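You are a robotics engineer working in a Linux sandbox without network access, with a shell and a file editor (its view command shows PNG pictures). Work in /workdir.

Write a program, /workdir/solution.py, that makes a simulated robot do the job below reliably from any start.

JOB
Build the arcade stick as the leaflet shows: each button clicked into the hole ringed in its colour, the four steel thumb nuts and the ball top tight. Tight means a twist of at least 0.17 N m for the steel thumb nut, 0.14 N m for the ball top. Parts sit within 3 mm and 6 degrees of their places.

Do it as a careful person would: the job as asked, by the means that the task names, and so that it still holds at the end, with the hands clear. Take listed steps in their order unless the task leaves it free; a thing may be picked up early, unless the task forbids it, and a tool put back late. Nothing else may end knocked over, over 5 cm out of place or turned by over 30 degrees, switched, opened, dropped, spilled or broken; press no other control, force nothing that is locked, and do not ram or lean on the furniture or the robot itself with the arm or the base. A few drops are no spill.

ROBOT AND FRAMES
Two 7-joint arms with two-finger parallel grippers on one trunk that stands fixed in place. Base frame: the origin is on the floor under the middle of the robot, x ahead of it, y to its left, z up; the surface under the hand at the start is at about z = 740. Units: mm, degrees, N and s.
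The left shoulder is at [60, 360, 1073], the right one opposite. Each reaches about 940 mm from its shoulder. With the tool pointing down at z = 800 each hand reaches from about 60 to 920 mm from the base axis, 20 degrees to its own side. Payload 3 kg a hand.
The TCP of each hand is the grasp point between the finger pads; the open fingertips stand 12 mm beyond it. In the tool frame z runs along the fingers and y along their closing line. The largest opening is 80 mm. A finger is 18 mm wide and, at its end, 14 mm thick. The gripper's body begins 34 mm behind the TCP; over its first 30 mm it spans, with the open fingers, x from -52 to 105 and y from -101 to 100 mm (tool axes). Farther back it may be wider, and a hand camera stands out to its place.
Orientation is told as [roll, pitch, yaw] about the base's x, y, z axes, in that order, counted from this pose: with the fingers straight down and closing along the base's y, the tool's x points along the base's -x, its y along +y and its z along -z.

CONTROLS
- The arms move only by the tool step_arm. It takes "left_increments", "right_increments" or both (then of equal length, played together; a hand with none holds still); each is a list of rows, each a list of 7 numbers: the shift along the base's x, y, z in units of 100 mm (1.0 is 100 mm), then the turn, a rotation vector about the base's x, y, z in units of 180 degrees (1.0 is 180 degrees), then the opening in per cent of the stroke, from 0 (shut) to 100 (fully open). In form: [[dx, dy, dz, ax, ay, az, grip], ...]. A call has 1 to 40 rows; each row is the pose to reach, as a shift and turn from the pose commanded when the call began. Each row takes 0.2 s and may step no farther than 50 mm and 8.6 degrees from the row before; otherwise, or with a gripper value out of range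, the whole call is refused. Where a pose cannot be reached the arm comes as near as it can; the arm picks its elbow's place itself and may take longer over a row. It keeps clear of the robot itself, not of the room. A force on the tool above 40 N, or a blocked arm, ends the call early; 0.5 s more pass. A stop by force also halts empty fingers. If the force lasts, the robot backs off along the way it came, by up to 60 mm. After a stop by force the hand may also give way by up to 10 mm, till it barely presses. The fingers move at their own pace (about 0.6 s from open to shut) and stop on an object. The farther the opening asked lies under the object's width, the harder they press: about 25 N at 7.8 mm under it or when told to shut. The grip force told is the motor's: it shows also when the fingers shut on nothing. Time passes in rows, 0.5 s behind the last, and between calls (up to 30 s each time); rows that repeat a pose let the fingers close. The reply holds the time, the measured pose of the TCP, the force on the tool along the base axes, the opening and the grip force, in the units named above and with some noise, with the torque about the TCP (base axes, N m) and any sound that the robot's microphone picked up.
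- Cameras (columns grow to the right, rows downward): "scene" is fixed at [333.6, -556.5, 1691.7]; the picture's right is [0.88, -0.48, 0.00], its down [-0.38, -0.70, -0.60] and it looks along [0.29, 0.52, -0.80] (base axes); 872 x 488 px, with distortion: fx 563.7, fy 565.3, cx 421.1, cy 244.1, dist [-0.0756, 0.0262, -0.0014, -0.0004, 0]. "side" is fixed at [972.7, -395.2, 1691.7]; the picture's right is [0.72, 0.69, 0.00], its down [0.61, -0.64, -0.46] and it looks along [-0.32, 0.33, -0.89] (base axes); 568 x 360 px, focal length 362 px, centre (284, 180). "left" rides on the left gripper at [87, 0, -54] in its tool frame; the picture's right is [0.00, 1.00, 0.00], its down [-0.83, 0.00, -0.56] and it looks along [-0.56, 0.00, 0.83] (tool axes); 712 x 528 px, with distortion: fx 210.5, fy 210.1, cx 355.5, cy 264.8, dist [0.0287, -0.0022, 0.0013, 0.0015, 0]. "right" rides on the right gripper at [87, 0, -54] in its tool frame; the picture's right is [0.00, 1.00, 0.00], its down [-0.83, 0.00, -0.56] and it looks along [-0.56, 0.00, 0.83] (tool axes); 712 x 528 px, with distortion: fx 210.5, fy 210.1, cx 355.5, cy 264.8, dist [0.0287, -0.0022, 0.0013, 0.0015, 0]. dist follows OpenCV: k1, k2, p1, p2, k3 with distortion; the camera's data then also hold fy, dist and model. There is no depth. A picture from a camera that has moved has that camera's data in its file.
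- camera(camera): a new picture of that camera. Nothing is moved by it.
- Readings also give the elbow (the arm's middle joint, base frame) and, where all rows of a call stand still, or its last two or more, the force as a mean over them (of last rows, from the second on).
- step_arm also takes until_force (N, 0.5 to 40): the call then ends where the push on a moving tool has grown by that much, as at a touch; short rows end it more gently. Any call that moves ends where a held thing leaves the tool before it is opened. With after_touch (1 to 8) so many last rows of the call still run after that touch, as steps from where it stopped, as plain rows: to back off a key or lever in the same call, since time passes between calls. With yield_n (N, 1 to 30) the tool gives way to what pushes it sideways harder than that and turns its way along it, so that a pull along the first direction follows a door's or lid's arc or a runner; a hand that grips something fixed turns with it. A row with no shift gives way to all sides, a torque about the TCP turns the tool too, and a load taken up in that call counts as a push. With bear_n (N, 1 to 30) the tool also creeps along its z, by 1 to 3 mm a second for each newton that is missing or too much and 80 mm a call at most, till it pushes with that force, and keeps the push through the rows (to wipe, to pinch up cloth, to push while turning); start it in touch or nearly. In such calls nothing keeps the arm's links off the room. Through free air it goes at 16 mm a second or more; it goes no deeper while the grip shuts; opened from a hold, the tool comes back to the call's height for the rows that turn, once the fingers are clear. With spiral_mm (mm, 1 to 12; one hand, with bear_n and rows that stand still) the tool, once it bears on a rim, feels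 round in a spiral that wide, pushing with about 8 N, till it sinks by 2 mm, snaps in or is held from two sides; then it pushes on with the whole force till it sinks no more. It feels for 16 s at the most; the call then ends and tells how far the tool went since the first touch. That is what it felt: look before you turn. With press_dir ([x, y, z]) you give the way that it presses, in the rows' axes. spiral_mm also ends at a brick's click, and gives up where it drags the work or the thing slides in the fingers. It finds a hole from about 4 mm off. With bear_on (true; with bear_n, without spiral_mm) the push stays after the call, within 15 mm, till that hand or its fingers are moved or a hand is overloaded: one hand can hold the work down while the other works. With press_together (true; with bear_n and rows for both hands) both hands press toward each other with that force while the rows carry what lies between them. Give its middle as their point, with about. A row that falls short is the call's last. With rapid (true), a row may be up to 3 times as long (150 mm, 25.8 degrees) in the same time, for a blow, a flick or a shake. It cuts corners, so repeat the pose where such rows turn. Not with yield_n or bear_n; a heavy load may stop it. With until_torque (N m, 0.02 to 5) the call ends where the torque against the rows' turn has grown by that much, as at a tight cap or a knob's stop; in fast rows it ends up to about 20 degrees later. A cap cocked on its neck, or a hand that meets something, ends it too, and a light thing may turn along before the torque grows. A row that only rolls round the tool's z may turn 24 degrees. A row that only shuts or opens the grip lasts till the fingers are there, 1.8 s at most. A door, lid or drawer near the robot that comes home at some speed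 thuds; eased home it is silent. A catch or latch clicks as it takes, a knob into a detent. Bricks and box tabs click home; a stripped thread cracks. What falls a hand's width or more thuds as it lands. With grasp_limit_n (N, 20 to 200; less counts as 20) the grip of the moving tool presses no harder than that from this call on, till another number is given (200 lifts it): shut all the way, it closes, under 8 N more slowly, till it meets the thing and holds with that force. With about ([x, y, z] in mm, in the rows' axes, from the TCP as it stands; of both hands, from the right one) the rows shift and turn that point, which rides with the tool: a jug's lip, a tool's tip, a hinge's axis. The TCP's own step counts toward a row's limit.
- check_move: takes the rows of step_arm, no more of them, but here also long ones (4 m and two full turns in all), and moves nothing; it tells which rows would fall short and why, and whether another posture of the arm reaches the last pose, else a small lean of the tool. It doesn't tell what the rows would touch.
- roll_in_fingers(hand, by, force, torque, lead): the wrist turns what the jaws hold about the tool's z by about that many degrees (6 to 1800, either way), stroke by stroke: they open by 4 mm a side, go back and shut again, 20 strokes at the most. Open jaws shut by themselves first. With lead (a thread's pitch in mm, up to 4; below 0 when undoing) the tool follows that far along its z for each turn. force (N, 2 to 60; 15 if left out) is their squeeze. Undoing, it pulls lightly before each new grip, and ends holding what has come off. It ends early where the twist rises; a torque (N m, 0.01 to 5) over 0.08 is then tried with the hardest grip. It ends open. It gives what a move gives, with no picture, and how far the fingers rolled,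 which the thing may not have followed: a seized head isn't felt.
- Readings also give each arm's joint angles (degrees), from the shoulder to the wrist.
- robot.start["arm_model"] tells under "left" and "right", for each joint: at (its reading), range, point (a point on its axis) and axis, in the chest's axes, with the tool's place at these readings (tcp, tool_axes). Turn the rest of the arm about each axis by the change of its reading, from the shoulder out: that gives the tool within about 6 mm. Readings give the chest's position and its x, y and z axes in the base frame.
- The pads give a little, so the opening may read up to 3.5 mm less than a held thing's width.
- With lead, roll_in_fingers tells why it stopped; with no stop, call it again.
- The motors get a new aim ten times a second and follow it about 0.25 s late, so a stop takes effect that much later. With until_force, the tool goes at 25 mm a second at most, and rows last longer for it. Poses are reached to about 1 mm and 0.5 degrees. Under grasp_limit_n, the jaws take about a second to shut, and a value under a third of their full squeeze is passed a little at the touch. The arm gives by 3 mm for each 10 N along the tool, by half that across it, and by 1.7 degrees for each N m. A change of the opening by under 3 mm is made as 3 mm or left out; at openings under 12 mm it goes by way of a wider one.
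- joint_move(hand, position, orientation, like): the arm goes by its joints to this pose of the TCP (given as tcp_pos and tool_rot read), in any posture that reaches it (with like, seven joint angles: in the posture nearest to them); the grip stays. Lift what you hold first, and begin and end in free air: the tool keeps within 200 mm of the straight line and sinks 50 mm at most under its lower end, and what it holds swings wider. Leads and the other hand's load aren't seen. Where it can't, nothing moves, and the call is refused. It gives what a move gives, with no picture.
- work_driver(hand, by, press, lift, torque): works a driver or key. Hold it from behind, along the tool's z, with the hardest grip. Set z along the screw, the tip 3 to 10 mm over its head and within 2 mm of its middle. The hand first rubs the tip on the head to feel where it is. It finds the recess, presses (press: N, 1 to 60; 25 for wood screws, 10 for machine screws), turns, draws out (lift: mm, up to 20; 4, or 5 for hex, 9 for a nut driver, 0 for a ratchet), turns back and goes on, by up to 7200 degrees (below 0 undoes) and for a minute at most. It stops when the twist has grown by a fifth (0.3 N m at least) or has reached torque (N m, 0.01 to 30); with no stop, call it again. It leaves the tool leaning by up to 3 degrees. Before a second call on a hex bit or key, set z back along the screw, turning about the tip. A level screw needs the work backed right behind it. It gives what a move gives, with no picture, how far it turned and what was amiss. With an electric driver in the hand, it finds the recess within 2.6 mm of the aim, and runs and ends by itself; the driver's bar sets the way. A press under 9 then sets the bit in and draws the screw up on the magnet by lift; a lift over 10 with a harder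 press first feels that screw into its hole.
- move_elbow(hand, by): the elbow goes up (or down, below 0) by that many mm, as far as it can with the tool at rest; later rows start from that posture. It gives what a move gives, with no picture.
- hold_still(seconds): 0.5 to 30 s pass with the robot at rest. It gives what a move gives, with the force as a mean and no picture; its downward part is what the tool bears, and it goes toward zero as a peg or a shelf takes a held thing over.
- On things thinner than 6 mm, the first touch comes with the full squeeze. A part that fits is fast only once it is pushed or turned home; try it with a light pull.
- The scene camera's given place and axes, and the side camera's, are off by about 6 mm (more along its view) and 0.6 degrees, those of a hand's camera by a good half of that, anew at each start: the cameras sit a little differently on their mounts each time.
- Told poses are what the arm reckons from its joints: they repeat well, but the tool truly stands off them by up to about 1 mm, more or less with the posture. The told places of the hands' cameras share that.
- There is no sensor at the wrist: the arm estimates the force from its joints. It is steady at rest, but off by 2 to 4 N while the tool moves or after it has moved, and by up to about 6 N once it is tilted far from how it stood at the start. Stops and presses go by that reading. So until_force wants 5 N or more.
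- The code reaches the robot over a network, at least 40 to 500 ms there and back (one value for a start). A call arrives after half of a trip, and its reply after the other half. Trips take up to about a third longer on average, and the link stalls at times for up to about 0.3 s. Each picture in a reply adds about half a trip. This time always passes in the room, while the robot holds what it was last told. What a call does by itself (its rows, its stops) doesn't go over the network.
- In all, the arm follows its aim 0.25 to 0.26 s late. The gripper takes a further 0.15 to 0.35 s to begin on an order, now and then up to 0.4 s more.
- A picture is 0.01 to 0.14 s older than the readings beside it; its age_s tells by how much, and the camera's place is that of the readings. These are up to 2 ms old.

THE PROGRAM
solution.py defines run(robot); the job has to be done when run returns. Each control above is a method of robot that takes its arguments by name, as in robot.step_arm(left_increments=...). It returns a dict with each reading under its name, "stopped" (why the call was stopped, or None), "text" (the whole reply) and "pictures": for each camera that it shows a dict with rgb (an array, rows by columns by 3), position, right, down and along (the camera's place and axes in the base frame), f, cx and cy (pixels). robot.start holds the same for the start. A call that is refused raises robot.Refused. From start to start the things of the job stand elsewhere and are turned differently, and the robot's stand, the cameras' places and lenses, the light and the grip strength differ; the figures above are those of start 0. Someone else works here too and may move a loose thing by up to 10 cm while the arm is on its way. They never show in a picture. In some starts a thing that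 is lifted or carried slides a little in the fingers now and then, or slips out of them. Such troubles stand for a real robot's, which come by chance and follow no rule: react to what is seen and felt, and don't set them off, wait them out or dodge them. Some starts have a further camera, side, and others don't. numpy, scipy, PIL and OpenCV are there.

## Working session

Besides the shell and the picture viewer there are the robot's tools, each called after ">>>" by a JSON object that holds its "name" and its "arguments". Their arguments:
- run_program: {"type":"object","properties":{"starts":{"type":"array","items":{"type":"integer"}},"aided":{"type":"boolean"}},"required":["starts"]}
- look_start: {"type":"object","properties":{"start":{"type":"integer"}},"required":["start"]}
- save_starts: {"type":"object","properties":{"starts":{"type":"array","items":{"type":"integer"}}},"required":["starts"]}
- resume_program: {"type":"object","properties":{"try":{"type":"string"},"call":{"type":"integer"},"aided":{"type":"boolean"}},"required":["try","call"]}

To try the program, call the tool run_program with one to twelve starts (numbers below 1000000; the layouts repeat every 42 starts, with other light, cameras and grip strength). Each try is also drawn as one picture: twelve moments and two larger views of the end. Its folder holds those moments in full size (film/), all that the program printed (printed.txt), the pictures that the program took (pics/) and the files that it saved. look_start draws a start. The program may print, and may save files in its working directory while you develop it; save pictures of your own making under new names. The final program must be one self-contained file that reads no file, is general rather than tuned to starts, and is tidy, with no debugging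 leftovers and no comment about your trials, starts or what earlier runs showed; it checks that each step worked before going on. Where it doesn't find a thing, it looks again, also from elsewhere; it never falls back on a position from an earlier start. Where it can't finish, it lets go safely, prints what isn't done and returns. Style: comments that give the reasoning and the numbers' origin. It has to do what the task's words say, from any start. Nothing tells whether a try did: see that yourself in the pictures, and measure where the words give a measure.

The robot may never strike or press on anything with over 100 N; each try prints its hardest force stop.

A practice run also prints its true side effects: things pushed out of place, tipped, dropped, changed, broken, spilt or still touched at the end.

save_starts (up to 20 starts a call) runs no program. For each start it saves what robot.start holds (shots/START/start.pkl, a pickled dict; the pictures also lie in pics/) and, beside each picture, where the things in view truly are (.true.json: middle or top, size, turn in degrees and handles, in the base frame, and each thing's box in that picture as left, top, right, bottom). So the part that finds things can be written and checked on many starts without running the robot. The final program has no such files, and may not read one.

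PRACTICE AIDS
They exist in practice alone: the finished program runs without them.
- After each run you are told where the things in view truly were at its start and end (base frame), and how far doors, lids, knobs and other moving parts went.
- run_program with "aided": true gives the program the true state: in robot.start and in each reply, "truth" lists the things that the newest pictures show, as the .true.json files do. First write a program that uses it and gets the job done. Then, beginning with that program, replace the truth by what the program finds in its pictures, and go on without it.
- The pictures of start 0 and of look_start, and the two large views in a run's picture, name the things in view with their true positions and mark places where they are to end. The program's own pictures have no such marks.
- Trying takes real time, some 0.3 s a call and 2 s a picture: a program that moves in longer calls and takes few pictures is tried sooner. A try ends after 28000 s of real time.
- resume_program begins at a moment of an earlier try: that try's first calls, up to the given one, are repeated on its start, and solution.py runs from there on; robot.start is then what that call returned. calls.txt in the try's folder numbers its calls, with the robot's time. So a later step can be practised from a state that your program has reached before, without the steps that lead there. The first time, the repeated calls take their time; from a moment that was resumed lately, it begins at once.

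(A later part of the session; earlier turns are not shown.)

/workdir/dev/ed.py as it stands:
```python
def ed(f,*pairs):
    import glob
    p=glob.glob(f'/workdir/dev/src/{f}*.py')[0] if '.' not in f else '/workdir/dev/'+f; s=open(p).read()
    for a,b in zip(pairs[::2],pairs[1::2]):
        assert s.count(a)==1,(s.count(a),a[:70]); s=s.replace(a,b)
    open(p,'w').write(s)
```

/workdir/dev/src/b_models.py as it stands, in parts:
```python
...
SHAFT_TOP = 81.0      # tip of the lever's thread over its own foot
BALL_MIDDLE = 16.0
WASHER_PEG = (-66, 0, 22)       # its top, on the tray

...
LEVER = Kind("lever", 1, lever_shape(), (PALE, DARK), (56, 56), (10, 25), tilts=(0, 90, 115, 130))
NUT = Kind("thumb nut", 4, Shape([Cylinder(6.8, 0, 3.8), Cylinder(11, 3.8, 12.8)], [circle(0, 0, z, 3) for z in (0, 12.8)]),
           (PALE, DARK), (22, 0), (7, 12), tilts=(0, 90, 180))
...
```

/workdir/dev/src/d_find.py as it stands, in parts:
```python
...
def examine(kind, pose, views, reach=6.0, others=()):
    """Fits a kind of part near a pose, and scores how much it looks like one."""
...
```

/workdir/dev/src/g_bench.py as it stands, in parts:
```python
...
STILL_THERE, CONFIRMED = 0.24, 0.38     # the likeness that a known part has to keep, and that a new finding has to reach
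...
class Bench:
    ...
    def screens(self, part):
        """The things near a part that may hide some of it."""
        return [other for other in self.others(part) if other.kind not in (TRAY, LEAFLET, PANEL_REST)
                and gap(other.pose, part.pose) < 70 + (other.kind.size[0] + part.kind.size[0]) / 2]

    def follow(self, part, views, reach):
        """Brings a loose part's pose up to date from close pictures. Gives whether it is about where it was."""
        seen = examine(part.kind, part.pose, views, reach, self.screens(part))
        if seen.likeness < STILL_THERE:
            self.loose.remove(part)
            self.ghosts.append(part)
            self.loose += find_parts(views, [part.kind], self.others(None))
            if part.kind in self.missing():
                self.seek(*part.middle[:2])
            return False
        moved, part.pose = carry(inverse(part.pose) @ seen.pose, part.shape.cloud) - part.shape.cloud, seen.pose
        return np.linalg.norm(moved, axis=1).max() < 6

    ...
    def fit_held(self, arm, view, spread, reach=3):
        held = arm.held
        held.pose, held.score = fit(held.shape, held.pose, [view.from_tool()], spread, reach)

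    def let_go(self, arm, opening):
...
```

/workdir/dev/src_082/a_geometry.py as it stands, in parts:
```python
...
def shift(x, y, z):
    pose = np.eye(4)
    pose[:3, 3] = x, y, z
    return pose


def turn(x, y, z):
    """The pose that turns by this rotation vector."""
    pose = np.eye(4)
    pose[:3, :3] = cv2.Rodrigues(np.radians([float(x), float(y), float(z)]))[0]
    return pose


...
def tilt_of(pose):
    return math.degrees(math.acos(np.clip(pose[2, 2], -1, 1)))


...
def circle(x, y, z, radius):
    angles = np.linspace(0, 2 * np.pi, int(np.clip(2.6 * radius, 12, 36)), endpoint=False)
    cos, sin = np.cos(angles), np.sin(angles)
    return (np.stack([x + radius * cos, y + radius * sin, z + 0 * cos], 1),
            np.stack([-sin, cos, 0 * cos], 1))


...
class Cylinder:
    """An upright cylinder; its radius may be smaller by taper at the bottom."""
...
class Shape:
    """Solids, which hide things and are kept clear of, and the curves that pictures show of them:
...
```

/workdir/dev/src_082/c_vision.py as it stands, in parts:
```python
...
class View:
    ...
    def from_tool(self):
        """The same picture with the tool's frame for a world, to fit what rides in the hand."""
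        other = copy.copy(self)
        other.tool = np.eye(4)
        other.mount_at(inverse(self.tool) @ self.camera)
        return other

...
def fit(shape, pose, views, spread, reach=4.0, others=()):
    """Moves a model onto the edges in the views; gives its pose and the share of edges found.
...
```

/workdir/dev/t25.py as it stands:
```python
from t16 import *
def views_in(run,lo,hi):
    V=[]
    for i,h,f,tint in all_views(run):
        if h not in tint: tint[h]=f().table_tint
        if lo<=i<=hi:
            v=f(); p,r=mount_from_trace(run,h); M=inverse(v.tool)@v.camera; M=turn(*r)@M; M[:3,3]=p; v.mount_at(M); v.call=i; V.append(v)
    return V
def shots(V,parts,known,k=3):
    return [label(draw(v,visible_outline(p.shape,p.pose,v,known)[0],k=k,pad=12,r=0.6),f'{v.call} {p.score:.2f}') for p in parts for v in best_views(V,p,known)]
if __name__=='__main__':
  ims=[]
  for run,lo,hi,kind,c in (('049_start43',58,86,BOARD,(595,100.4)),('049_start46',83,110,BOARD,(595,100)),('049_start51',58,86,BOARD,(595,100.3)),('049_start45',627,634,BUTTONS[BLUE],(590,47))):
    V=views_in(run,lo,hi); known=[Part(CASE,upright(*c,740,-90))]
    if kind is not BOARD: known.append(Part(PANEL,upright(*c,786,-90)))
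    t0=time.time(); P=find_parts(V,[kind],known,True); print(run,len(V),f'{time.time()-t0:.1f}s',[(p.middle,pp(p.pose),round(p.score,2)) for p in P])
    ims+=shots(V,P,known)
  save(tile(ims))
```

```bash
cd /workdir/dev; cat > /tmp/e.py <<'EOF'
from ed import ed
ed('g','''        seen = examine(part.kind, part.pose, views, reach, self.screens(part))
        if seen.likeness < STILL_THERE:
''','''        poses = [part.pose]
        if part.kind is NUT and self.upset and tilt_of(part.pose) < 10:     # upside down it looks much the same from afar
            poses.append(part.pose @ shift(0, 0, NUT_TOP) @ turn(180, 0, 0))
        seen = max((examine(part.kind, pose, views, reach, self.screens(part)) for pose in poses), key=lambda seen: seen.likeness)
        if seen.likeness < STILL_THERE:
''')
ed('b','''Shape([Cylinder(6.8, 0, 3.8), Cylinder(11, 3.8, 12.8)], [circle(0, 0, z, 3) for z in (0, 12.8)]),''',
'''Shape([Cylinder(6.8, 0, 3.8), Cylinder(11, 3.8, NUT_TOP)], [circle(0, 0, z, 3) for z in (0, NUT_TOP)]),''',
'''BALL_MIDDLE = 16.0
''','''NUT_TOP = 12.8
BALL_MIDDLE = 16.0
''')
ed('g','''        held = arm.held
        held.pose, held.score = fit(held.shape, held.pose, [view.from_tool()], spread, reach)
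''','''        held = arm.held
        held.pose, held.score = fit(held.shape, held.pose, [view.from_tool()], spread, reach)
''')
EOF
PYTHONPATH=. python3 /tmp/e.py; cat t33.py; cat build.py
```

```text
from t31 import *
for run in RUNS:
    V=sv(run); t0=time.time(); P=find_parts(V,KINDS); T=truth(int(run.split('start')[1]))
    miss=[k.name for k in KINDS if k.count>sum(p.kind is k for p in P)]
    bad=[(p.kind.name,p.middle.round()) for p in P if p.kind not in (TRAY,CASE) and min(np.linalg.norm(p.middle[:2]-t['centre'][:2]) for t in T)>8]
    print(run,f'{time.time()-t0:.0f}s',miss,bad,min((round(p.score,2),p.kind.name) for p in P))
import glob,sys
s=''.join(open(f).read() for f in sorted(glob.glob('/workdir/dev/src/*.py')))
a=sys.argv[1:]
if a[:1]!=['final']:
    src=(glob.glob(f'/workdir/runs/{a[0]}')[0],int(a[1])) if len(a)>1 and a[0]!='-' else (None,0)
    s+=open('/workdir/dev/debug.py').read().replace("exec(open('/workdir/dev/traces.py').read())",open('/workdir/dev/traces.py').read())+f'\nRESUME={src!r}\n'
    if len(a)>2: s+=open(a[2]).read()
compile(s,'solution.py','exec'); open('/workdir/solution.py','w').write(s); print(len(s.split('\n')),'lines')
```

```bash
cd /workdir/dev; cat t31.py | head -20; timeout 400 python3 t33.py
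```

```text
from t25 import *
RUNS=[f'049_start{s}' for s in (43,44,45,46,47,50,51)]+[f'053_start{s}' for s in (53,56,57,58)]
def survey_end(run): return int([l for l in open(f'/workdir/runs/{run}/trace.txt') if 'take_stock' in l][0].split()[0])
def sv(run):
    e=survey_end(run); V=views_in(run,0,e); return V[-19 if len(V)>20 else -18:]
def whites(run): return [t['centre'] for t in truth(int(run.split('start')[1])) if t['name'].startswith('white arcade')]
if __name__=='__main__':
  ims=[]; K=BUTTONS[PALE]
  for run in RUNS:
    V=sv(run); plan=Plan(V); G=list(guesses(K,plan,[]))
    for c in whites(run):
        p=examine(K,upright(*c[:2],740),V,3); W=best_views(V,p)
        e=[fit(K.shape,p.pose,[v],(0.7,0.7,0.7,0.3,0.3,0.3),2)[1] for v in W]; cm=[colour_match(p,v,[]) for v in W]
        print(run,c[:2],'guess',round(min([gap(g,p.pose) for g in G],default=99)),round(p.score,2),np.array(e),np.array(cm))
        if p.score<0.5 or min([gap(g,p.pose) for g in G],default=99)>5:
            for v in W[:2]:
                pts=visible_outline(K.shape,p.pose,v)[0]; ims.append(label(draw(v,pts,k=3,pad=8,r=0.5,g=1),run[-2:]))
                w=copy.copy(v); w.rgb=PAL[v.colours]; ims.append(draw(w,pts,k=3,pad=8,r=0.5,g=1))
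  ims and save(tile(ims))
049_start43 34s [] [('ball top', array([ 681., -300.,  756.])), ('black button', array([ 792., -235.,  757.])), ('black button', array([ 467., -121.,  758.])), ('yellow button', array([446.,  92., 758.]))] (np.float64(0.59), 'tray')
049_start44 33s [] [('ball top', array([ 758., -104.,  756.])), ('black button', array([ 638., -241.,  758.])), ('yellow button', array([384.,  33., 757.])), ('black button', array([ 752., -316.,  758.]))] (np.float64(0.52), 'white button')
049_start45 30s [] [('ball top', array([ 444., -281.,  756.])), ('yellow button', array([ 609., -139.,  757.])), ('black button', array([ 748., -154.,  757.])), ('black button', array([ 712., -286.,  757.]))] (np.float64(0.53), 'thumb nut')
049_start46 32s [] [('ball top', array([ 683., -318.,  756.])), ('yellow button', array([ 570., -251.,  757.])), ('black button', array([ 702., -214.,  757.])), ('black button', array([483., -84., 757.]))] (np.float64(0.52), 'white button')
049_start47 32s [] [('ball top', array([ 801., -220.,  756.])), ('black button', array([ 567., -418.,  757.])), ('yellow button', array([ 576., -179.,  758.])), ('black button', array([ 783., -312.,  757.]))] (np.float64(0.51), 'tray')
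049_start50 32s [] [('ball top', array([ 576., -303.,  756.])), ('yellow button', array([ 540., -393.,  758.])), ('black button', array([ 794., -286.,  758.])), ('black button', array([395., -49., 758.]))] (np.float64(0.53), 'tray')
049_start51 31s [] [('yellow button', array([509., -65., 757.])), ('ball top', array([ 836., -213.,  756.])), ('black button', array([ 495., -128.,  757.])), ('black button', array([ 603., -237.,  757.]))] (np.float64(0.6), 'tray')
053_start53 31s [] [('ball top', array([ 723., -253.,  755.])), ('yellow button', array([ 538., -312.,  757.])), ('black button', array([ 480., -141.,  757.])), ('black button', array([ 601., -306.,  757.]))] (np.float64(0.54), 'tray')
053_start56 30s [] [('ball top', array([ 747., -375.,  756.])), ('yellow button', array([ 889., -311.,  757.])), ('black button', array([ 472., -137.,  758.])), ('black button', array([ 435., -194.,  757.]))] (np.float64(0.55), 'yellow button')
053_start57 31s [] [('black button', array([ 493., -337.,  758.])), ('ball top', array([ 751., -312.,  756.])), ('yellow button', array([358., -67., 757.])), ('black button', array([ 809., -252.,  757.]))] (np.float64(0.56), 'tray')
053_start58 33s [] [('ball top', array([ 668., -235.,  757.])), ('yellow button', array([ 544., -297.,  757.])), ('black button', array([ 731., -445.,  757.])), ('black button', array([ 390., -302.,  757.]))] (np.float64(0.56), 'thumb nut')
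```

```bash
cd /workdir/dev; python3 build.py
```

```text
2278 lines
```

>>> {"name": "run_program", "arguments": {"starts": [121,122,123,124,125,126,127,128]}}

```text
start 121: the program ran to its end; ended at 1635 s after 769 calls; force stops 0; side effects: none; picture: runs/083_start121/film.png
truly, at the start (base frame, mm): lever unit middle [758.0, 178.0, 780.0], turned -73.0 degrees; encoder board middle [741.0, 51.0, 761.0], turned 157.0 degrees; shaft sleeve middle [641.0, -138.0, 757.0], turned 114.0 degrees; dust washer middle [729.0, -35.0, 757.0], turned -90.0 degrees; control panel middle [560.0, 322.0, 768.0], turned 3.0 degrees; steel thumb nut middle [587.0, -223.0, 746.0], turned 107.0 degrees; steel thumb nut middle [872.0, -320.0, 746.0], turned -55.0 degrees; steel thumb nut middle [634.0, -261.0, 746.0], turned 56.0 degrees; steel thumb nut middle [694.0, -309.0, 746.0], turned 124.0 degrees; red arcade button middle [803.0, -343.0, 755.0], turned -153.0 degrees; yellow arcade button middle [761.0, -199.0, 755.0], turned 172.0 degrees; blue arcade button middle [404.0, -108.0, 755.0], turned 70.0 degrees; white arcade button middle [574.0, -174.0, 755.0], turned -82.0 degrees; blue arcade button middle [475.0, -202.0, 755.0], turned -49.0 degrees; white arcade button middle [621.0, -379.0, 755.0], turned -1.0 degrees; red arcade button middle [465.0, -269.0, 755.0], turned 178.0 degrees
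truly, at the end (base frame, mm): lever unit middle [590.0, 124.0, 786.0], turned -90.0 degrees; encoder board middle [587.0, 3.0, 760.0], turned -91.0 degrees; shaft sleeve middle [590.0, 124.0, 801.0], turned 68.0 degrees; dust washer middle [590.0, 124.0, 791.0], turned -151.0 degrees; control panel middle [592.0, 48.0, 788.0], turned -91.0 degrees; steel thumb nut middle [661.0, 159.0, 796.0], turned -124.0 degrees; steel thumb nut middle [657.0, -65.0, 796.0], turned -162.0 degrees; steel thumb nut middle [527.0, 161.0, 796.0], turned 177.0 degrees; steel thumb nut middle [523.0, -63.0, 796.0], turned -89.0 degrees; red arcade button middle [572.0, -9.0, 784.0], turned -64.0 degrees; yellow arcade button middle [611.0, 28.0, 784.0], turned -114.0 degrees; blue arcade button middle [610.0, -10.0, 784.0], turned 128.0 degrees; white arcade button middle [573.0, 29.0, 784.0], turned 6.0 degrees; blue arcade button middle [562.0, 67.0, 784.0], turned -95.0 degrees; white arcade button middle [603.0, -48.0, 784.0], turned 72.0 degrees; red arcade button middle [600.0, 66.0, 784.0], turned 176.0 degrees
The arcade stick is built.
calls 770 real 1018 cpu 64

start 122: the program ran to its end; ended at 1491 s after 732 calls; force stops 0; side effects: none; picture: runs/083_start122/film.png
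truly, at the start (base frame, mm): lever unit middle [732.0, 244.0, 780.0], turned 128.0 degrees; encoder board middle [747.0, 119.0, 761.0], turned -84.0 degrees; shaft sleeve middle [433.0, 73.0, 757.0], turned -159.0 degrees; dust washer middle [759.0, 8.0, 757.0], turned -84.0 degrees; control panel middle [705.0, 391.0, 768.0], turned 1.0 degrees; steel thumb nut middle [684.0, -159.0, 746.0], turned 172.0 degrees; steel thumb nut middle [665.0, -306.0, 746.0], turned -5.0 degrees; steel thumb nut middle [881.0, -275.0, 746.0], turned 70.0 degrees; steel thumb nut middle [769.0, -80.0, 746.0], turned -95.0 degrees; red arcade button middle [440.0, -113.0, 755.0], turned 102.0 degrees; yellow arcade button middle [458.0, -247.0, 755.0], turned -156.0 degrees; blue arcade button middle [634.0, -143.0, 755.0], turned -90.0 degrees; white arcade button middle [520.0, -121.0, 755.0], turned -178.0 degrees; blue arcade button middle [371.0, -125.0, 755.0], turned 82.0 degrees; white arcade button middle [513.0, -173.0, 755.0], turned -83.0 degrees; red arcade button middle [642.0, -73.0, 755.0], turned -88.0 degrees
truly, at the end (base frame, mm): lever unit middle [589.0, 174.0, 786.0], turned 91.0 degrees; encoder board middle [587.0, 53.0, 760.0], turned -91.0 degrees; shaft sleeve middle [589.0, 175.0, 801.0], turned 147.0 degrees; dust washer middle [588.0, 175.0, 791.0], turned -114.0 degrees; control panel middle [592.0, 98.0, 788.0], turned -90.0 degrees; steel thumb nut middle [526.0, 211.0, 796.0], turned -110.0 degrees; steel thumb nut middle [660.0, 210.0, 796.0], turned -173.0 degrees; steel thumb nut middle [658.0, -14.0, 796.0], turned 96.0 degrees; steel thumb nut middle [524.0, -13.0, 796.0], turned 63.0 degrees; red arcade button middle [600.0, 116.0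, 784.0], turned 87.0 degrees; yellow arcade button middle [612.0, 78.0, 784.0], turned -111.0 degrees; blue arcade button middle [612.0, 40.0, 784.0], turned -9.0 degrees; white arcade button middle [574.0, 78.0, 784.0], turned -103.0 degrees; blue arcade button middle [562.0, 116.0, 784.0], turned 22.0 degrees; white arcade button middle [606.0, 2.0, 784.0], turned -39.0 degrees; red arcade button middle [574.0, 40.0, 784.0], turned -134.0 degrees
The arcade stick is built.
calls 733 real 954 cpu 92

start 123: the program ran to its end; ended at 1877 s after 1057 calls; force stops 0; side effects: none; picture: runs/083_start123/film.png
truly, at the start (base frame, mm): lever unit middle [840.0, 78.0, 780.0], turned 28.0 degrees; encoder board middle [850.0, -30.0, 761.0], turned 151.0 degrees; shaft sleeve middle [836.0, -471.0, 757.0], turned -11.0 degrees; dust washer middle [845.0, -161.0, 757.0], turned -90.0 degrees; control panel middle [728.0, 257.0, 768.0], turned 12.0 degrees; steel thumb nut middle [710.0, -215.0, 746.0], turned 140.0 degrees; steel thumb nut middle [675.0, -376.0, 746.0], turned -116.0 degrees; steel thumb nut middle [738.0, -383.0, 746.0], turned 179.0 degrees; steel thumb nut middle [569.0, -347.0, 746.0], turned 49.0 degrees; red arcade button middle [701.0, -283.0, 755.0], turned -83.0 degrees; yellow arcade button middle [525.0, -125.0, 755.0], turned 79.0 degrees; blue arcade button middle [763.0, -261.0, 755.0], turned 84.0 degrees; white arcade button middle [842.0, -278.0, 755.0], turned 35.0 degrees; blue arcade button middle [618.0, -269.0, 755.0], turned -57.0 degrees; white arcade button middle [449.0, -134.0, 755.0], turned -115.0 degrees; red arcade button middle [773.0, -335.0, 755.0], turned -109.0 degrees
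truly, at the end (base frame, mm): lever unit middle [689.0, 27.0, 786.0], turned -90.0 degrees; encoder board middle [686.0, -94.0, 760.0], turned -91.0 degrees; shaft sleeve middle [689.0, 27.0, 801.0], turned 47.0 degrees; dust washer middle [688.0, 27.0, 791.0], turned -32.0 degrees; control panel middle [692.0, -48.0, 788.0], turned -91.0 degrees; steel thumb nut middle [758.0, -162.0, 796.0], turned -135.0 degrees; steel thumb nut middle [627.0, 64.0, 796.0], turned 126.0 degrees; steel thumb nut middle [761.0, 62.0, 796.0], turned -28.0 degrees; steel thumb nut middle [624.0, -160.0, 796.0], turned 170.0 degrees; red arcade button middle [673.0, -106.0, 784.0], turned -99.0 degrees; yellow arcade button middle [712.0, -68.0, 784.0], turned 153.0 degrees; blue arcade button middle [711.0, -106.0, 784.0], turned 98.0 degrees; white arcade button middle [705.0, -144.0, 784.0], turned 124.0 degrees; blue arcade button middle [662.0, -30.0, 784.0], turned -103.0 degrees; white arcade button middle [674.0, -68.0, 784.0], turned -23.0 degrees; red arcade button middle [700.0, -30.0, 784.0], turned -95.0 degrees
white button: the white button does not go in
white button: the white button does not go in
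The arcade stick is built.
calls 1058 real 1147 cpu 107

start 124: the program ran to its end; ended at 971 s after 409 calls; force stops 0; side effects: none; picture: runs/083_start124/film.png
truly, at the start (base frame, mm): lever unit middle [757.0, 64.0, 780.0], turned -76.0 degrees; encoder board middle [745.0, -78.0, 757.0], turned 7.0 degrees; shaft sleeve middle [371.0, -252.0, 757.0], turned 107.0 degrees; dust washer middle [741.0, -150.0, 757.0], turned -89.0 degrees; control panel middle [642.0, 226.0, 768.0], turned 14.0 degrees; steel thumb nut middle [724.0, -261.0, 746.0], turned 6.0 degrees; steel thumb nut middle [729.0, -380.0, 746.0], turned -85.0 degrees; steel thumb nut middle [436.0, -131.0, 746.0], turned -97.0 degrees; steel thumb nut middle [740.0, -315.0, 746.0], turned -150.0 degrees; red arcade button middle [649.0, -294.0, 755.0], turned 178.0 degrees; yellow arcade button middle [419.0, -309.0, 755.0], turned -5.0 degrees; blue arcade button middle [519.0, -401.0, 755.0], turned -29.0 degrees; white arcade button middle [576.0, -316.0, 755.0], turned 50.0 degrees; blue arcade button middle [651.0, -242.0, 755.0], turned -6.0 degrees; white arcade button middle [527.0, -214.0, 755.0], turned -75.0 degrees; red arcade button middle [403.0, -199.0, 755.0], turned -133.0 degrees
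truly, at the end (base frame, mm): lever unit middle [591.0, 26.0, 786.0], turned -90.0 degrees; encoder board middle [589.0, -95.0, 760.0], turned -90.0 degrees; shaft sleeve middle [371.0, -252.0, 757.0], turned 107.0 degrees; dust washer middle [741.0, -150.0, 757.0], turned -89.0 degrees; control panel middle [595.0, -49.0, 788.0], turned -90.0 degrees; steel thumb nut middle [724.0, -261.0, 746.0], turned 6.0 degrees; steel thumb nut middle [365.0, 0.0, 746.0], turned -75.0 degrees; steel thumb nut middle [528.0, 63.0, 796.0], turned -74.0 degrees; steel thumb nut middle [740.0, -315.0, 746.0], turned -150.0 degrees; red arcade button middle [649.0, -294.0, 755.0], turned 178.0 degrees; yellow arcade button middle [419.0, -309.0, 755.0], turned -5.0 degrees; blue arcade button middle [519.0, -401.0, 755.0], turned -29.0 degrees; white arcade button middle [576.0, -316.0, 755.0], turned 50.0 degrees; blue arcade button middle [651.0, -242.0, 755.0], turned -6.0 degrees; white arcade button middle [527.0, -214.0, 755.0], turned -75.0 degrees; red arcade button middle [403.0, -199.0, 755.0], turned -133.0 degrees
board: the fingers read 0.0 mm on the board
thumb nut: the thumb nut does not take its thread
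thumb nut: the fingers met something on their way down to the thumb nut
thumb nut: the fingers met something on their way down to the thumb nut
thumb nut: the thumb nut does not take its thread
thumb nut: the thumb nut has slipped out of the fingers
thumb nut: the thumb nut does not take its thread
Stopped: the thumb nut could not be set in.
Not done, still to be set in: 2 x red button, 2 x yellow button, 2 x blue button, 2 x white button, 2 x black button, 1 x ball top, 3 x thumb nut, 1 x sleeve, 1 x washer.
calls 410 real 731 cpu 153

start 125: the program ran to its end; ended at 1856 s after 815 calls; force stops 0; side effects: none; picture: runs/083_start125/film.png
truly, at the start (base frame, mm): lever unit middle [754.0, 152.0, 780.0], turned -27.0 degrees; encoder board middle [720.0, -135.0, 752.0], turned -91.0 degrees; shaft sleeve middle [609.0, -259.0, 757.0], turned 76.0 degrees; dust washer middle [750.0, -122.0, 757.0], turned -90.0 degrees; control panel middle [537.0, 279.0, 768.0], turned -22.0 degrees; steel thumb nut middle [525.0, -234.0, 746.0], turned 40.0 degrees; steel thumb nut middle [545.0, -377.0, 746.0], turned 106.0 degrees; steel thumb nut middle [623.0, -423.0, 746.0], turned -50.0 degrees; steel thumb nut middle [769.0, -214.0, 746.0], turned -140.0 degrees; red arcade button middle [660.0, -280.0, 755.0], turned 65.0 degrees; yellow arcade button middle [442.0, -189.0, 755.0], turned -164.0 degrees; blue arcade button middle [391.0, 16.0, 755.0], turned -123.0 degrees; white arcade button middle [591.0, -212.0, 755.0], turned -34.0 degrees; blue arcade button middle [377.0, -289.0, 755.0], turned -143.0 degrees; white arcade button middle [646.0, -348.0, 755.0], turned 168.0 degrees; red arcade button middle [711.0, -219.0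, 755.0], turned -13.0 degrees
truly, at the end (base frame, mm): lever unit middle [590.0, 73.0, 786.0], turned -89.0 degrees; encoder board middle [589.0, -47.0, 760.0], turned -90.0 degrees; shaft sleeve middle [591.0, 74.0, 801.0], turned 78.0 degrees; dust washer middle [591.0, 73.0, 791.0], turned -134.0 degrees; control panel middle [593.0, -3.0, 788.0], turned -90.0 degrees; steel thumb nut middle [527.0, -114.0, 796.0], turned -155.0 degrees; steel thumb nut middle [527.0, 110.0, 796.0], turned -73.0 degrees; steel thumb nut middle [661.0, 109.0, 796.0], turned 97.0 degrees; steel thumb nut middle [661.0, -115.0, 796.0], turned -16.0 degrees; red arcade button middle [575.0, -61.0, 784.0], turned 95.0 degrees; yellow arcade button middle [569.0, -99.0, 784.0], turned 166.0 degrees; blue arcade button middle [613.0, -61.0, 784.0], turned -123.0 degrees; white arcade button middle [607.0, -99.0, 784.0], turned -5.0 degrees; blue arcade button middle [563.0, 15.0, 784.0], turned 171.0 degrees; white arcade button middle [575.0, -23.0, 784.0], turned -87.0 degrees; red arcade button middle [601.0, 15.0, 784.0], turned -29.0 degrees
thumb nut: the fingers read 0.0 mm on the thumb nut
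The arcade stick is built.
calls 816 real 1137 cpu 86

start 126: the program ran to its end; ended at 1709 s after 723 calls; force stops 0; side effects: none; picture: runs/083_start126/film.png
truly, at the start (base frame, mm): lever unit middle [780.0, 167.0, 780.0], turned -93.0 degrees; encoder board middle [819.0, 66.0, 759.0], turned 74.0 degrees; shaft sleeve middle [745.0, -237.0, 757.0], turned 2.0 degrees; dust washer middle [798.0, -55.0, 757.0], turned -91.0 degrees; control panel middle [640.0, 321.0, 768.0], turned -5.0 degrees; steel thumb nut middle [597.0, -183.0, 746.0], turned 176.0 degrees; steel thumb nut middle [502.0, -60.0, 746.0], turned 147.0 degrees; steel thumb nut middle [431.0, -185.0, 746.0], turned 165.0 degrees; steel thumb nut middle [450.0, -84.0, 746.0], turned -133.0 degrees; red arcade button middle [701.0, -300.0, 755.0], turned 42.0 degrees; yellow arcade button middle [667.0, -227.0, 755.0], turned -96.0 degrees; blue arcade button middle [830.0, -246.0, 755.0], turned 111.0 degrees; white arcade button middle [825.0, -372.0, 755.0], turned 86.0 degrees; blue arcade button middle [521.0, -290.0, 755.0], turned 172.0 degrees; white arcade button middle [730.0, -188.0, 755.0], turned 168.0 degrees; red arcade button middle [657.0, -134.0, 755.0], turned -95.0 degrees
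truly, at the end (base frame, mm): lever unit middle [643.0, 126.0, 786.0], turned -90.0 degrees; encoder board middle [640.0, 5.0, 760.0], turned -91.0 degrees; shaft sleeve middle [643.0, 127.0, 801.0], turned 16.0 degrees; dust washer middle [644.0, 126.0, 791.0], turned -1.0 degrees; control panel middle [646.0, 50.0, 788.0], turned -91.0 degrees; steel thumb nut middle [576.0, -61.0, 796.0], turned -89.0 degrees; steel thumb nut middle [710.0, -63.0, 796.0], turned 120.0 degrees; steel thumb nut middle [715.0, 160.0, 796.0], turned -145.0 degrees; steel thumb nut middle [581.0, 163.0, 796.0], turned 35.0 degrees; red arcade button middle [655.0, 67.0, 784.0], turned 56.0 degrees; yellow arcade button middle [666.0, 29.0, 784.0], turned -52.0 degrees; blue arcade button middle [665.0, -9.0, 784.0], turned 155.0 degrees; white arcade button middle [658.0, -47.0, 784.0], turned 130.0 degrees; blue arcade button middle [617.0, 68.0, 784.0], turned 126.0 degrees; white arcade button middle [628.0, 30.0, 784.0], turned -118.0 degrees; red arcade button middle [627.0, -8.0, 784.0], turned -142.0 degrees
Not sure: a thumb nut is screwed down, but its twist could not be felt.
The arcade stick is built.
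calls 724 real 1006 cpu 62

start 127: the program ran to its end; ended at 1559 s after 742 calls; force stops 1, the hardest at 40 N; side effects: none; picture: runs/083_start127/film.png
truly, at the start (base frame, mm): lever unit middle [738.0, 211.0, 780.0], turned 7.0 degrees; encoder board middle [741.0, 94.0, 758.0], turned -10.0 degrees; shaft sleeve middle [661.0, -65.0, 757.0], turned -50.0 degrees; dust washer middle [763.0, -23.0, 757.0], turned -85.0 degrees; control panel middle [571.0, 371.0, 768.0], turned -6.0 degrees; steel thumb nut middle [382.0, -181.0, 746.0], turned -18.0 degrees; steel thumb nut middle [523.0, -239.0, 746.0], turned 149.0 degrees; steel thumb nut middle [624.0, -197.0, 746.0], turned -112.0 degrees; steel thumb nut middle [703.0, -224.0, 746.0], turned 82.0 degrees; red arcade button middle [755.0, -177.0, 755.0], turned -3.0 degrees; yellow arcade button middle [538.0, -87.0, 755.0], turned 76.0 degrees; blue arcade button middle [378.0, 52.0, 755.0], turned 12.0 degrees; white arcade button middle [900.0, -201.0, 755.0], turned 161.0 degrees; blue arcade button middle [435.0, -60.0, 755.0], turned -102.0 degrees; white arcade button middle [663.0, -142.0, 755.0], turned -46.0 degrees; red arcade button middle [732.0, -100.0, 755.0], turned -121.0 degrees
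truly, at the end (base frame, mm): lever unit middle [592.0, 174.0, 786.0], turned -1.0 degrees; encoder board middle [589.0, 53.0, 760.0], turned -90.0 degrees; shaft sleeve middle [592.0, 174.0, 801.0], turned -22.0 degrees; dust washer middle [593.0, 173.0, 791.0], turned -123.0 degrees; control panel middle [595.0, 98.0, 788.0], turned -91.0 degrees; steel thumb nut middle [529.0, 211.0, 796.0], turned 155.0 degrees; steel thumb nut middle [663.0, 209.0, 796.0], turned -64.0 degrees; steel thumb nut middle [526.0, -13.0, 796.0], turned 27.0 degrees; steel thumb nut middle [660.0, -15.0, 796.0], turned -28.0 degrees; red arcade button middle [603.0, 116.0, 784.0], turned 11.0 degrees; yellow arcade button middle [570.0, 3.0, 784.0], turned 30.0 degrees; blue arcade button middle [565.0, 117.0, 784.0], turned -64.0 degrees; white arcade button middle [608.0, 2.0, 784.0], turned -110.0 degrees; blue arcade button middle [615.0, 40.0, 784.0], turned -88.0 degrees; white arcade button middle [577.0, 79.0, 784.0], turned 43.0 degrees; red arcade button middle [577.0, 41.0, 784.0], turned 13.0 degrees
The arcade stick is built.
calls 743 real 1014 cpu 97

start 128: the program ran to its end; ended at 1440 s after 687 calls; force stops 0; side effects: none; picture: runs/083_start128/film.png
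truly, at the start (base frame, mm): lever unit middle [764.0, 248.0, 780.0], turned -69.0 degrees; encoder board middle [737.0, 100.0, 761.0], turned -94.0 degrees; shaft sleeve middle [764.0, -177.0, 757.0], turned 147.0 degrees; dust washer middle [729.0, -10.0, 757.0], turned -94.0 degrees; control panel middle [610.0, 404.0, 768.0], turned -2.0 degrees; steel thumb nut middle [348.0, -172.0, 746.0], turned -85.0 degrees; steel thumb nut middle [632.0, -110.0, 746.0], turned 4.0 degrees; steel thumb nut middle [649.0, -343.0, 746.0], turned -6.0 degrees; steel thumb nut middle [439.0, -314.0, 746.0], turned 177.0 degrees; red arcade button middle [401.0, -143.0, 755.0], turned -108.0 degrees; yellow arcade button middle [557.0, -124.0, 755.0], turned 64.0 degrees; blue arcade button middle [437.0, -223.0, 755.0], turned -78.0 degrees; white arcade button middle [776.0, -233.0, 755.0], turned 3.0 degrees; blue arcade button middle [390.0, 133.0, 755.0], turned -144.0 degrees; white arcade button middle [473.0, 10.0, 755.0], turned 163.0 degrees; red arcade button middle [684.0, -122.0, 755.0], turned -121.0 degrees
truly, at the end (base frame, mm): lever unit middle [590.0, 176.0, 786.0], turned -90.0 degrees; encoder board middle [589.0, 55.0, 760.0], turned -90.0 degrees; shaft sleeve middle [590.0, 176.0, 801.0], turned -151.0 degrees; dust washer middle [589.0, 175.0, 791.0], turned 29.0 degrees; control panel middle [594.0, 100.0, 788.0], turned -90.0 degrees; steel thumb nut middle [527.0, 212.0, 796.0], turned 118.0 degrees; steel thumb nut middle [661.0, 212.0, 796.0], turned 121.0 degrees; steel thumb nut middle [661.0, -12.0, 796.0], turned 119.0 degrees; steel thumb nut middle [527.0, -12.0, 796.0], turned -46.0 degrees; red arcade button middle [602.0,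 118.0, 784.0], turned -124.0 degrees; yellow arcade button middle [614.0, 80.0, 784.0], turned 94.0 degrees; blue arcade button middle [614.0, 42.0, 784.0], turned -47.0 degrees; white arcade button middle [576.0, 80.0, 784.0], turned 92.0 degrees; blue arcade button middle [564.0, 118.0, 784.0], turned 126.0 degrees; white arcade button middle [608.0, 4.0, 784.0], turned 89.0 degrees; red arcade button middle [576.0, 42.0, 784.0], turned -143.0 degrees
The arcade stick is built.
calls 688 real 915 cpu 75
```

```bash
cd /workdir/dev; cat /workdir/runs/083_start124/trace.txt | awk '$1>=50' | grep -v "lift_elbow" | cut -c1-200
```

```text
50 74s take_stock panel 642,225 0.60; board 745,-76 0.94; ball t 791,-413 1.00; blue b 520,-402 0.99; sleeve 372,-252 0.87; yellow 421,-309 0.81; black  650,-388 0.79; thumb  725,-261 0.75; washer 742
50 74s survey case (595.1,-50.1,740.1) y-90.1 t0.1 mounts [ 86.27  -1.48 -56.61][ 0.43  0.43 -0.09] [ 90.17   1.09 -53.22][-0.23 -0.1  -0.08]
50 74s best_grasp board mounting=True none
53 109s best_grasp board mounting=False right cost 5.2 w35.3 at (764.5,-74.1,761.4) y3.2 t5.1 to (362.9,18.2,756.1) y87.0 t0.0
56 116s follow (745.9,-75.5,752.2) y6.9 t18.2 0.94 e0.94 True
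58 118s follow (745.9,-75.7,751.8) y7.0 t16.5 0.90 e0.91 True
61 124s touch left 0.3 (765.4,-73.3,761.4) y3.2 t5.1 F[1.1 2.  0.7]  
63 126s pick ok
68 139s touch left 7.3 (362.7,18.5,755.4) y87.2 t0.1 F[0.1 0.8 2.1] stop 
85 191s verify board first [363.  -2. 743.]t0 s0.98 L0.98 NO YES [363.  -2. 744.]t0 s0.90 L0.90
85 191s take_stock panel 642,225 0.60; ball t 791,-413 1.00; blue b 520,-402 0.99; sleeve 372,-252 0.87; yellow 421,-309 0.81; black  650,-388 0.79; thumb  725,-261 0.75; washer 742,-150 0.74; thumb  
85 191s put_down ok
86 191s best_grasp board mounting=True right cost 1.2 w43.2 at (375.5,-4.7,756.1) y175.3 t0.2 to (575.6,-95.1,769.1) y-0.1 t0.1
89 196s follow (360.7,-3.1,740.8) y85.3 t0.2 0.92 e0.92 True
91 199s follow (360.7,-3.1,740.7) y85.3 t0.2 0.93 e0.93 True
94 203s touch left -0.3 (375.1,-4.4,755.4) y175.0 t0.2 F[-1.5  1.5  0.1]  
95 206s pick TROUBLE the fingers read 0.0 mm on the board
95 206s mount TROUBLE the fingers read 0.0 mm on the board
111 260s verify board first [391.  51. 744.]t0 s0.93 L0.93 NO YES [391.  51. 743.]t0 s0.89 L0.89
111 260s take_stock panel 642,225 0.60; ball t 791,-413 1.00; blue b 520,-402 0.99; sleeve 372,-252 0.87; yellow 421,-309 0.81; black  650,-388 0.79; thumb  725,-261 0.75; washer 742,-150 0.74; thumb 
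111 260s recover done
112 260s best_grasp board mounting=True right cost 1.2 w43.2 at (404.2,48.0,755.7) y-4.6 t0.1 to (575.6,-95.1,769.1) y179.9 t0.1
115 266s follow (390.2,48.5,740.7) y85.4 t0.1 0.91 e0.91 True
117 269s follow (390.1,48.6,740.5) y85.5 t0.5 0.90 e0.91 True
120 274s touch left -0.3 (404.8,47.6,755.1) y-4.8 t0.2 F[ 1.1  1.6 -0.7]  
122 276s fit_held [14.54  0.08 14.54] [ -0.24  -0.   -89.72] 0.85 w42.9 f39.7
122 276s pick ok
125 283s check_held [14.63  0.1  14.34] [ -0.25   0.04 -89.75] 0.86 w42.9
125 283s locate (594.9,-49.7,740.5) y-90.0 t0.0
127 286s check_held [14.68  0.12 14.28] [  0.63  -0.91 -89.85] 0.91 w42.9
132 294s touch left 3.6 (575.1,-95.1,768.1) y-179.9 t1.1 F[ 0.8 -1.5  0.3] stop 
132 294s lower ok
136 299s locate (595.3,-49.8,740.6) y-90.0 t0.0
136 299s mount ok
140 308s best_grasp lever mounting=True left cost 1.2 w8.8 at (756.9,63.4,801.5) y-30.3 t0.0 to (591.3,26.2,808.6) y-45.0 t0.0
142 313s follow (757.7,63.2,739.4) y15.1 t0.0 0.24 e0.61 True
144 315s follow (757.9,63.1,739.1) y14.7 t0.1 0.21 e0.60 True
146 321s touch left 0.2 (757.9,62.8,801.3) y-30.3 t0.1 F[ 1.6 -0.8  1.3]  
148 323s fit_held [-0.33 -0.03 61.86] [ -0.06   0.03 -45.19] 0.50 w8.4 f39.5
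148 323s pick ok
151 327s check_held [-0.32 -0.03 62.12] [ -0.06   0.03 -45.19] 0.46 w8.4
151 327s locate (594.8,-50.1,739.8) y-90.0 t0.0
153 329s check_held [-0.32 -0.02 63.45] [ -0.06   0.03 -45.19] 0.51 w8.4
158 336s touch left 2.1 (590.7,25.7,807.3) y-45.2 t0.4 F[ 3.5 -3.7  4.4]  
158 336s lower ok
162 341s locate (594.8,-50.2,739.8) y-90.0 t0.0
162 341s mount ok
163 341s best_grasp panel mounting=True left cost 1.3 w20.0 at (643.8,220.6,770.5) y-108.0 t0.1 to (589.6,-51.0,789.8) y148.0 t0.0
166 345s follow (641.9,225.8,766.1) y14.1 t0.1 0.78 e0.97 True
168 348s follow (641.7,225.9,766.1) y14.1 t0.1 0.81 e0.97 True
171 353s touch left -0.1 (644.2,220.9,769.9) y-107.7 t0.0 F[ 1.1 -2.   1.4]  
173 355s fit_held [ 3.55 -3.45  4.03] [   0.05    0.06 -122.2 ] 0.92 w19.8 f40.1
173 355s pick ok
177 364s check_held [ 3.51 -3.4   4.12] [   0.05    0.06 -122.11] 0.96 w19.5
182 371s touch left 4.0 (590.4,-51.4,790.0) y148.0 t0.0 F[ 1.8 -0.7  0.4] stop 
182 371s lower ok
186 376s locate (595.4,-49.9,740.0) y-90.0 t0.0
186 376s mount ok
189 384s locate (595.5,-50.2,740.2) y-90.0 t0.0
189 384s read_rings ['red', 'blu', 'yel', 'whi', 'blu', 'red', 'whi', 'yel']
190 384s best_grasp thumb nut mounting=True left cost 1.3 w21.3 at (437.0,-130.6,753.9) y15.0 t0.0 to (528.5,61.8,803.4) y-75.0 t0.0
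193 388s follow (435.0,-130.9,740.5) y-0.0 t0.0 0.63 e0.63 True
195 391s follow (435.0,-130.9,740.0) y-0.0 t0.0 0.42 e0.50 True
197 395s touch left 0.0 (434.8,-130.8,753.2) y14.9 t0.1 F[ 1.7 -1.8  0.7]  
199 397s fit_held [-0.63 -0.05 13.19] [ 0.13 -0.12 14.86] 0.88 w21.0 f39.9
199 397s pick ok
202 403s check_held [-0.63 -0.05 13.2 ] [ 0.13 -0.12 14.86] 0.91 w21.0
202 403s locate (595.3,-50.4,740.0) y-90.1 t0.0
204 406s check_held [-0.64 -0.05 13.32] [ 0.13 -0.12 14.86] 0.88 w21.0
208 414s start_thread (1,) [-0.82  0.14  5.82] F[1.  0.9 5.7] []
233 502s STOP roll_in_fingers the twist at the wrist rose to the torque asked for
233 502s feels_twist True ['fingers rolled: 2.0', 'strokes: 2']
233 502s screw ok
236 506s locate (595.0,-50.2,740.1) y-90.0 t0.0
236 506s mount ok
239 511s best_grasp thumb nut mounting=True right cost 1.2 w21.3 at (730.6,-381.2,753.6) y15.0 t0.0 to (661.9,61.8,803.3) y60.0 t0.0
242 516s follow (730.4,-380.5,740.2) y-0.0 t0.0 0.62 e0.62 True
244 519s follow (730.4,-380.4,740.3) y-0.0 t0.0 0.38 e0.48 True
246 523s touch left 0.2 (730.4,-380.7,753.7) y14.7 t0.4 F[0.7 2.  0.6]  
248 525s fit_held [-0.09  0.05 13.59] [ 0.25  0.28 14.65] 0.98 w21.0 f39.8
248 525s pick ok
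251 534s check_held [-0.09  0.05 13.76] [ 0.25  0.28 14.65] 0.86 w21.0
251 534s locate (594.6,-48.9,739.5) y-89.7 t0.0
254 538s check_held [-0.08  0.03 13.85] [ 0.25  0.28 14.65] 0.83 w21.0
258 547s start_thread (1,) [ 0.22 -0.35  7.05] F[-1.1 -0.3  4.5] []
262 566s start_thread (3.8,) [ 0.12 -0.55  6.75] F[-2.5  0.   5.7] []
266 588s start_thread (5.5,) [-1.18  0.65  6.75] F[-3.8 -2.2  5.6] []
268 595s screw TROUBLE the thumb nut does not take its thread
268 595s mount TROUBLE the thumb nut does not take its thread
285 661s verify thumb nut first [662.  64. 805.]t1 s0.61 L0.73 NO YES [661.  64. 805.]t1 s0.68 L0.80
285 661s take_stock ball t 791,-413 1.00; blue b 520,-402 0.99; sleeve 372,-252 0.87; yellow 421,-309 0.81; black  650,-388 0.79; thumb  725,-261 0.75; washer 742,-150 0.74; thumb  741,-316 0.73; blue
285 661s recover done
286 661s best_grasp thumb nut mounting=True right cost 1.1 w21.3 at (661.4,64.4,811.6) y75.1 t1.3 to (661.1,63.4,802.7) y90.3 t0.0
289 666s follow (661.7,65.2,798.3) y0.1 t1.3 0.40 e0.53 True
291 668s follow (661.7,65.1,797.3) y0.1 t1.3 0.43 e0.58 True
294 673s touch left 3.1 (661.8,65.6,813.6) y75.1 t1.3 F[-0.2 -0.1  1. ]  
294 673s pick TROUBLE the fingers met something on their way down to the thumb nut
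294 673s mount TROUBLE the fingers met something on their way down to the thumb nut
304 692s take_stock ball t 791,-413 1.00; blue b 520,-402 0.99; sleeve 372,-252 0.87; yellow 421,-309 0.81; black  650,-388 0.79; thumb  725,-261 0.75; washer 742,-150 0.74; thumb  741,-316 0.73; blue
304 692s recover done
305 692s best_grasp thumb nut mounting=True right cost 1.1 w21.3 at (661.8,65.4,810.5) y45.1 t1.3 to (661.1,63.4,802.7) y90.3 t0.0
308 697s follow (661.9,64.5,797.3) y0.1 t1.3 0.27 e0.36 True
310 699s follow (661.9,64.5,797.3) y0.1 t1.3 0.35 e0.47 True
313 704s touch left 3.4 (661.7,64.9,813.9) y44.9 t1.3 F[0.3 1.7 0.9]  
313 704s pick TROUBLE the fingers met something on their way down to the thumb nut
313 704s mount TROUBLE the fingers met something on their way down to the thumb nut
323 723s take_stock ball t 791,-413 1.00; blue b 520,-402 0.99; sleeve 372,-252 0.87; yellow 421,-309 0.81; black  650,-388 0.79; thumb  725,-261 0.75; washer 742,-150 0.74; thumb  741,-316 0.73; blue
323 723s recover done
324 723s best_grasp thumb nut mounting=True right cost 1.2 w21.3 at (662.0,64.7,810.5) y15.1 t1.3 to (661.1,63.4,802.7) y90.3 t0.0
327 729s follow (661.9,64.0,797.3) y0.1 t1.3 0.28 e0.37 True
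329 731s follow (661.9,64.2,797.7) y0.1 t1.3 0.34 e0.46 True
332 736s touch left 2.8 (662.4,63.8,813.7) y15.2 t1.3 F[-1.5  1.7 -0.7]  
334 738s fit_held [ 0.32  0.02 16.07] [ 0.01 -0.08 15.16] 0.95 w21.0 f40.2
334 738s pick ok
337 746s check_held [ 0.32  0.02 16.67] [ 0.01 -0.08 15.16] 0.57 w21.0
337 746s locate (596.3,-49.3,740.3) y-90.2 t0.0
340 749s check_held [ 0.33  0.02 16.44] [ 0.01 -0.08 15.16] 0.67 w21.0
344 757s start_thread (1,) [0.93 0.75 6.48] F[ 1.3  3.9 -1.8] []
348 776s start_thread (3.8,) [-0.67  0.85  6.58] F[-3.6  0.9  0.4] []
352 798s start_thread (5.5,) [-0.57  0.75  6.98] F[-0.6  1.  -0.2] []
354 805s screw TROUBLE the thumb nut does not take its thread
354 805s mount TROUBLE the thumb nut does not take its thread
356 814s STOP step_arm stopped in row 22 (right hand): the held thing left the tool; the commanded pose is now the measured one
356 814s put_down TROUBLE the thumb nut has slipped out of the fingers
356 814s recover TROUBLE the thumb nut has slipped out of the fingers
372 867s verify thumb nut first [403.  37. 748.]t0 s0.75 L0.80 NO YES [402.  37. 748.]t0 s0.67 L0.76
372 867s take_stock ball t 791,-413 1.00; blue b 520,-402 0.99; sleeve 372,-252 0.87; yellow 421,-309 0.81; black  650,-388 0.79; thumb  725,-261 0.75; washer 742,-150 0.74; thumb  741,-316 0.73; blue
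372 867s recover done
373 867s best_grasp thumb nut mounting=True right cost 1.2 w21.3 at (402.3,37.1,754.4) y30.0 t0.0 to (663.6,62.5,803.5) y74.8 t0.0
376 873s follow (402.5,37.1,741.0) y-0.0 t0.0 0.61 e0.62 True
378 876s follow (402.6,37.1,741.0) y0.0 t0.0 0.49 e0.57 True
381 881s touch left -0.0 (402.9,37.2,754.2) y29.8 t0.2 F[0.9 2.  0.3]  
383 883s fit_held [ 0.06  0.04 13.39] [-0.14  0.23 29.78] 0.93 w21.0 f39.7
383 883s pick ok
386 891s check_held [ 0.07  0.04 13.57] [-0.14  0.23 29.78] 0.81 w21.0
386 891s locate (595.2,-49.6,739.9) y-90.0 t0.0
388 893s check_held [ 0.06  0.04 13.56] [-0.14  0.23 29.78] 0.88 w21.0
391 900s start_thread (1,) [-0.19  0.2   6.51] F[-2.5 -0.7  5.2] []
395 919s start_thread (3.8,) [0.21 0.3  6.51] F[ 0.  -0.6  6.3] []
399 941s start_thread (5.5,) [-0.09  0.5   6.31] F[0.1 1.1 3.9] []
401 948s screw TROUBLE the thumb nut does not take its thread
401 948s mount TROUBLE the thumb nut does not take its thread
406 964s touch left 8.7 (365.7,0.5,754.3) y90.0 t0.2 F[-0.8  1.7  0.7] stop 
407 966s put_down ok
```

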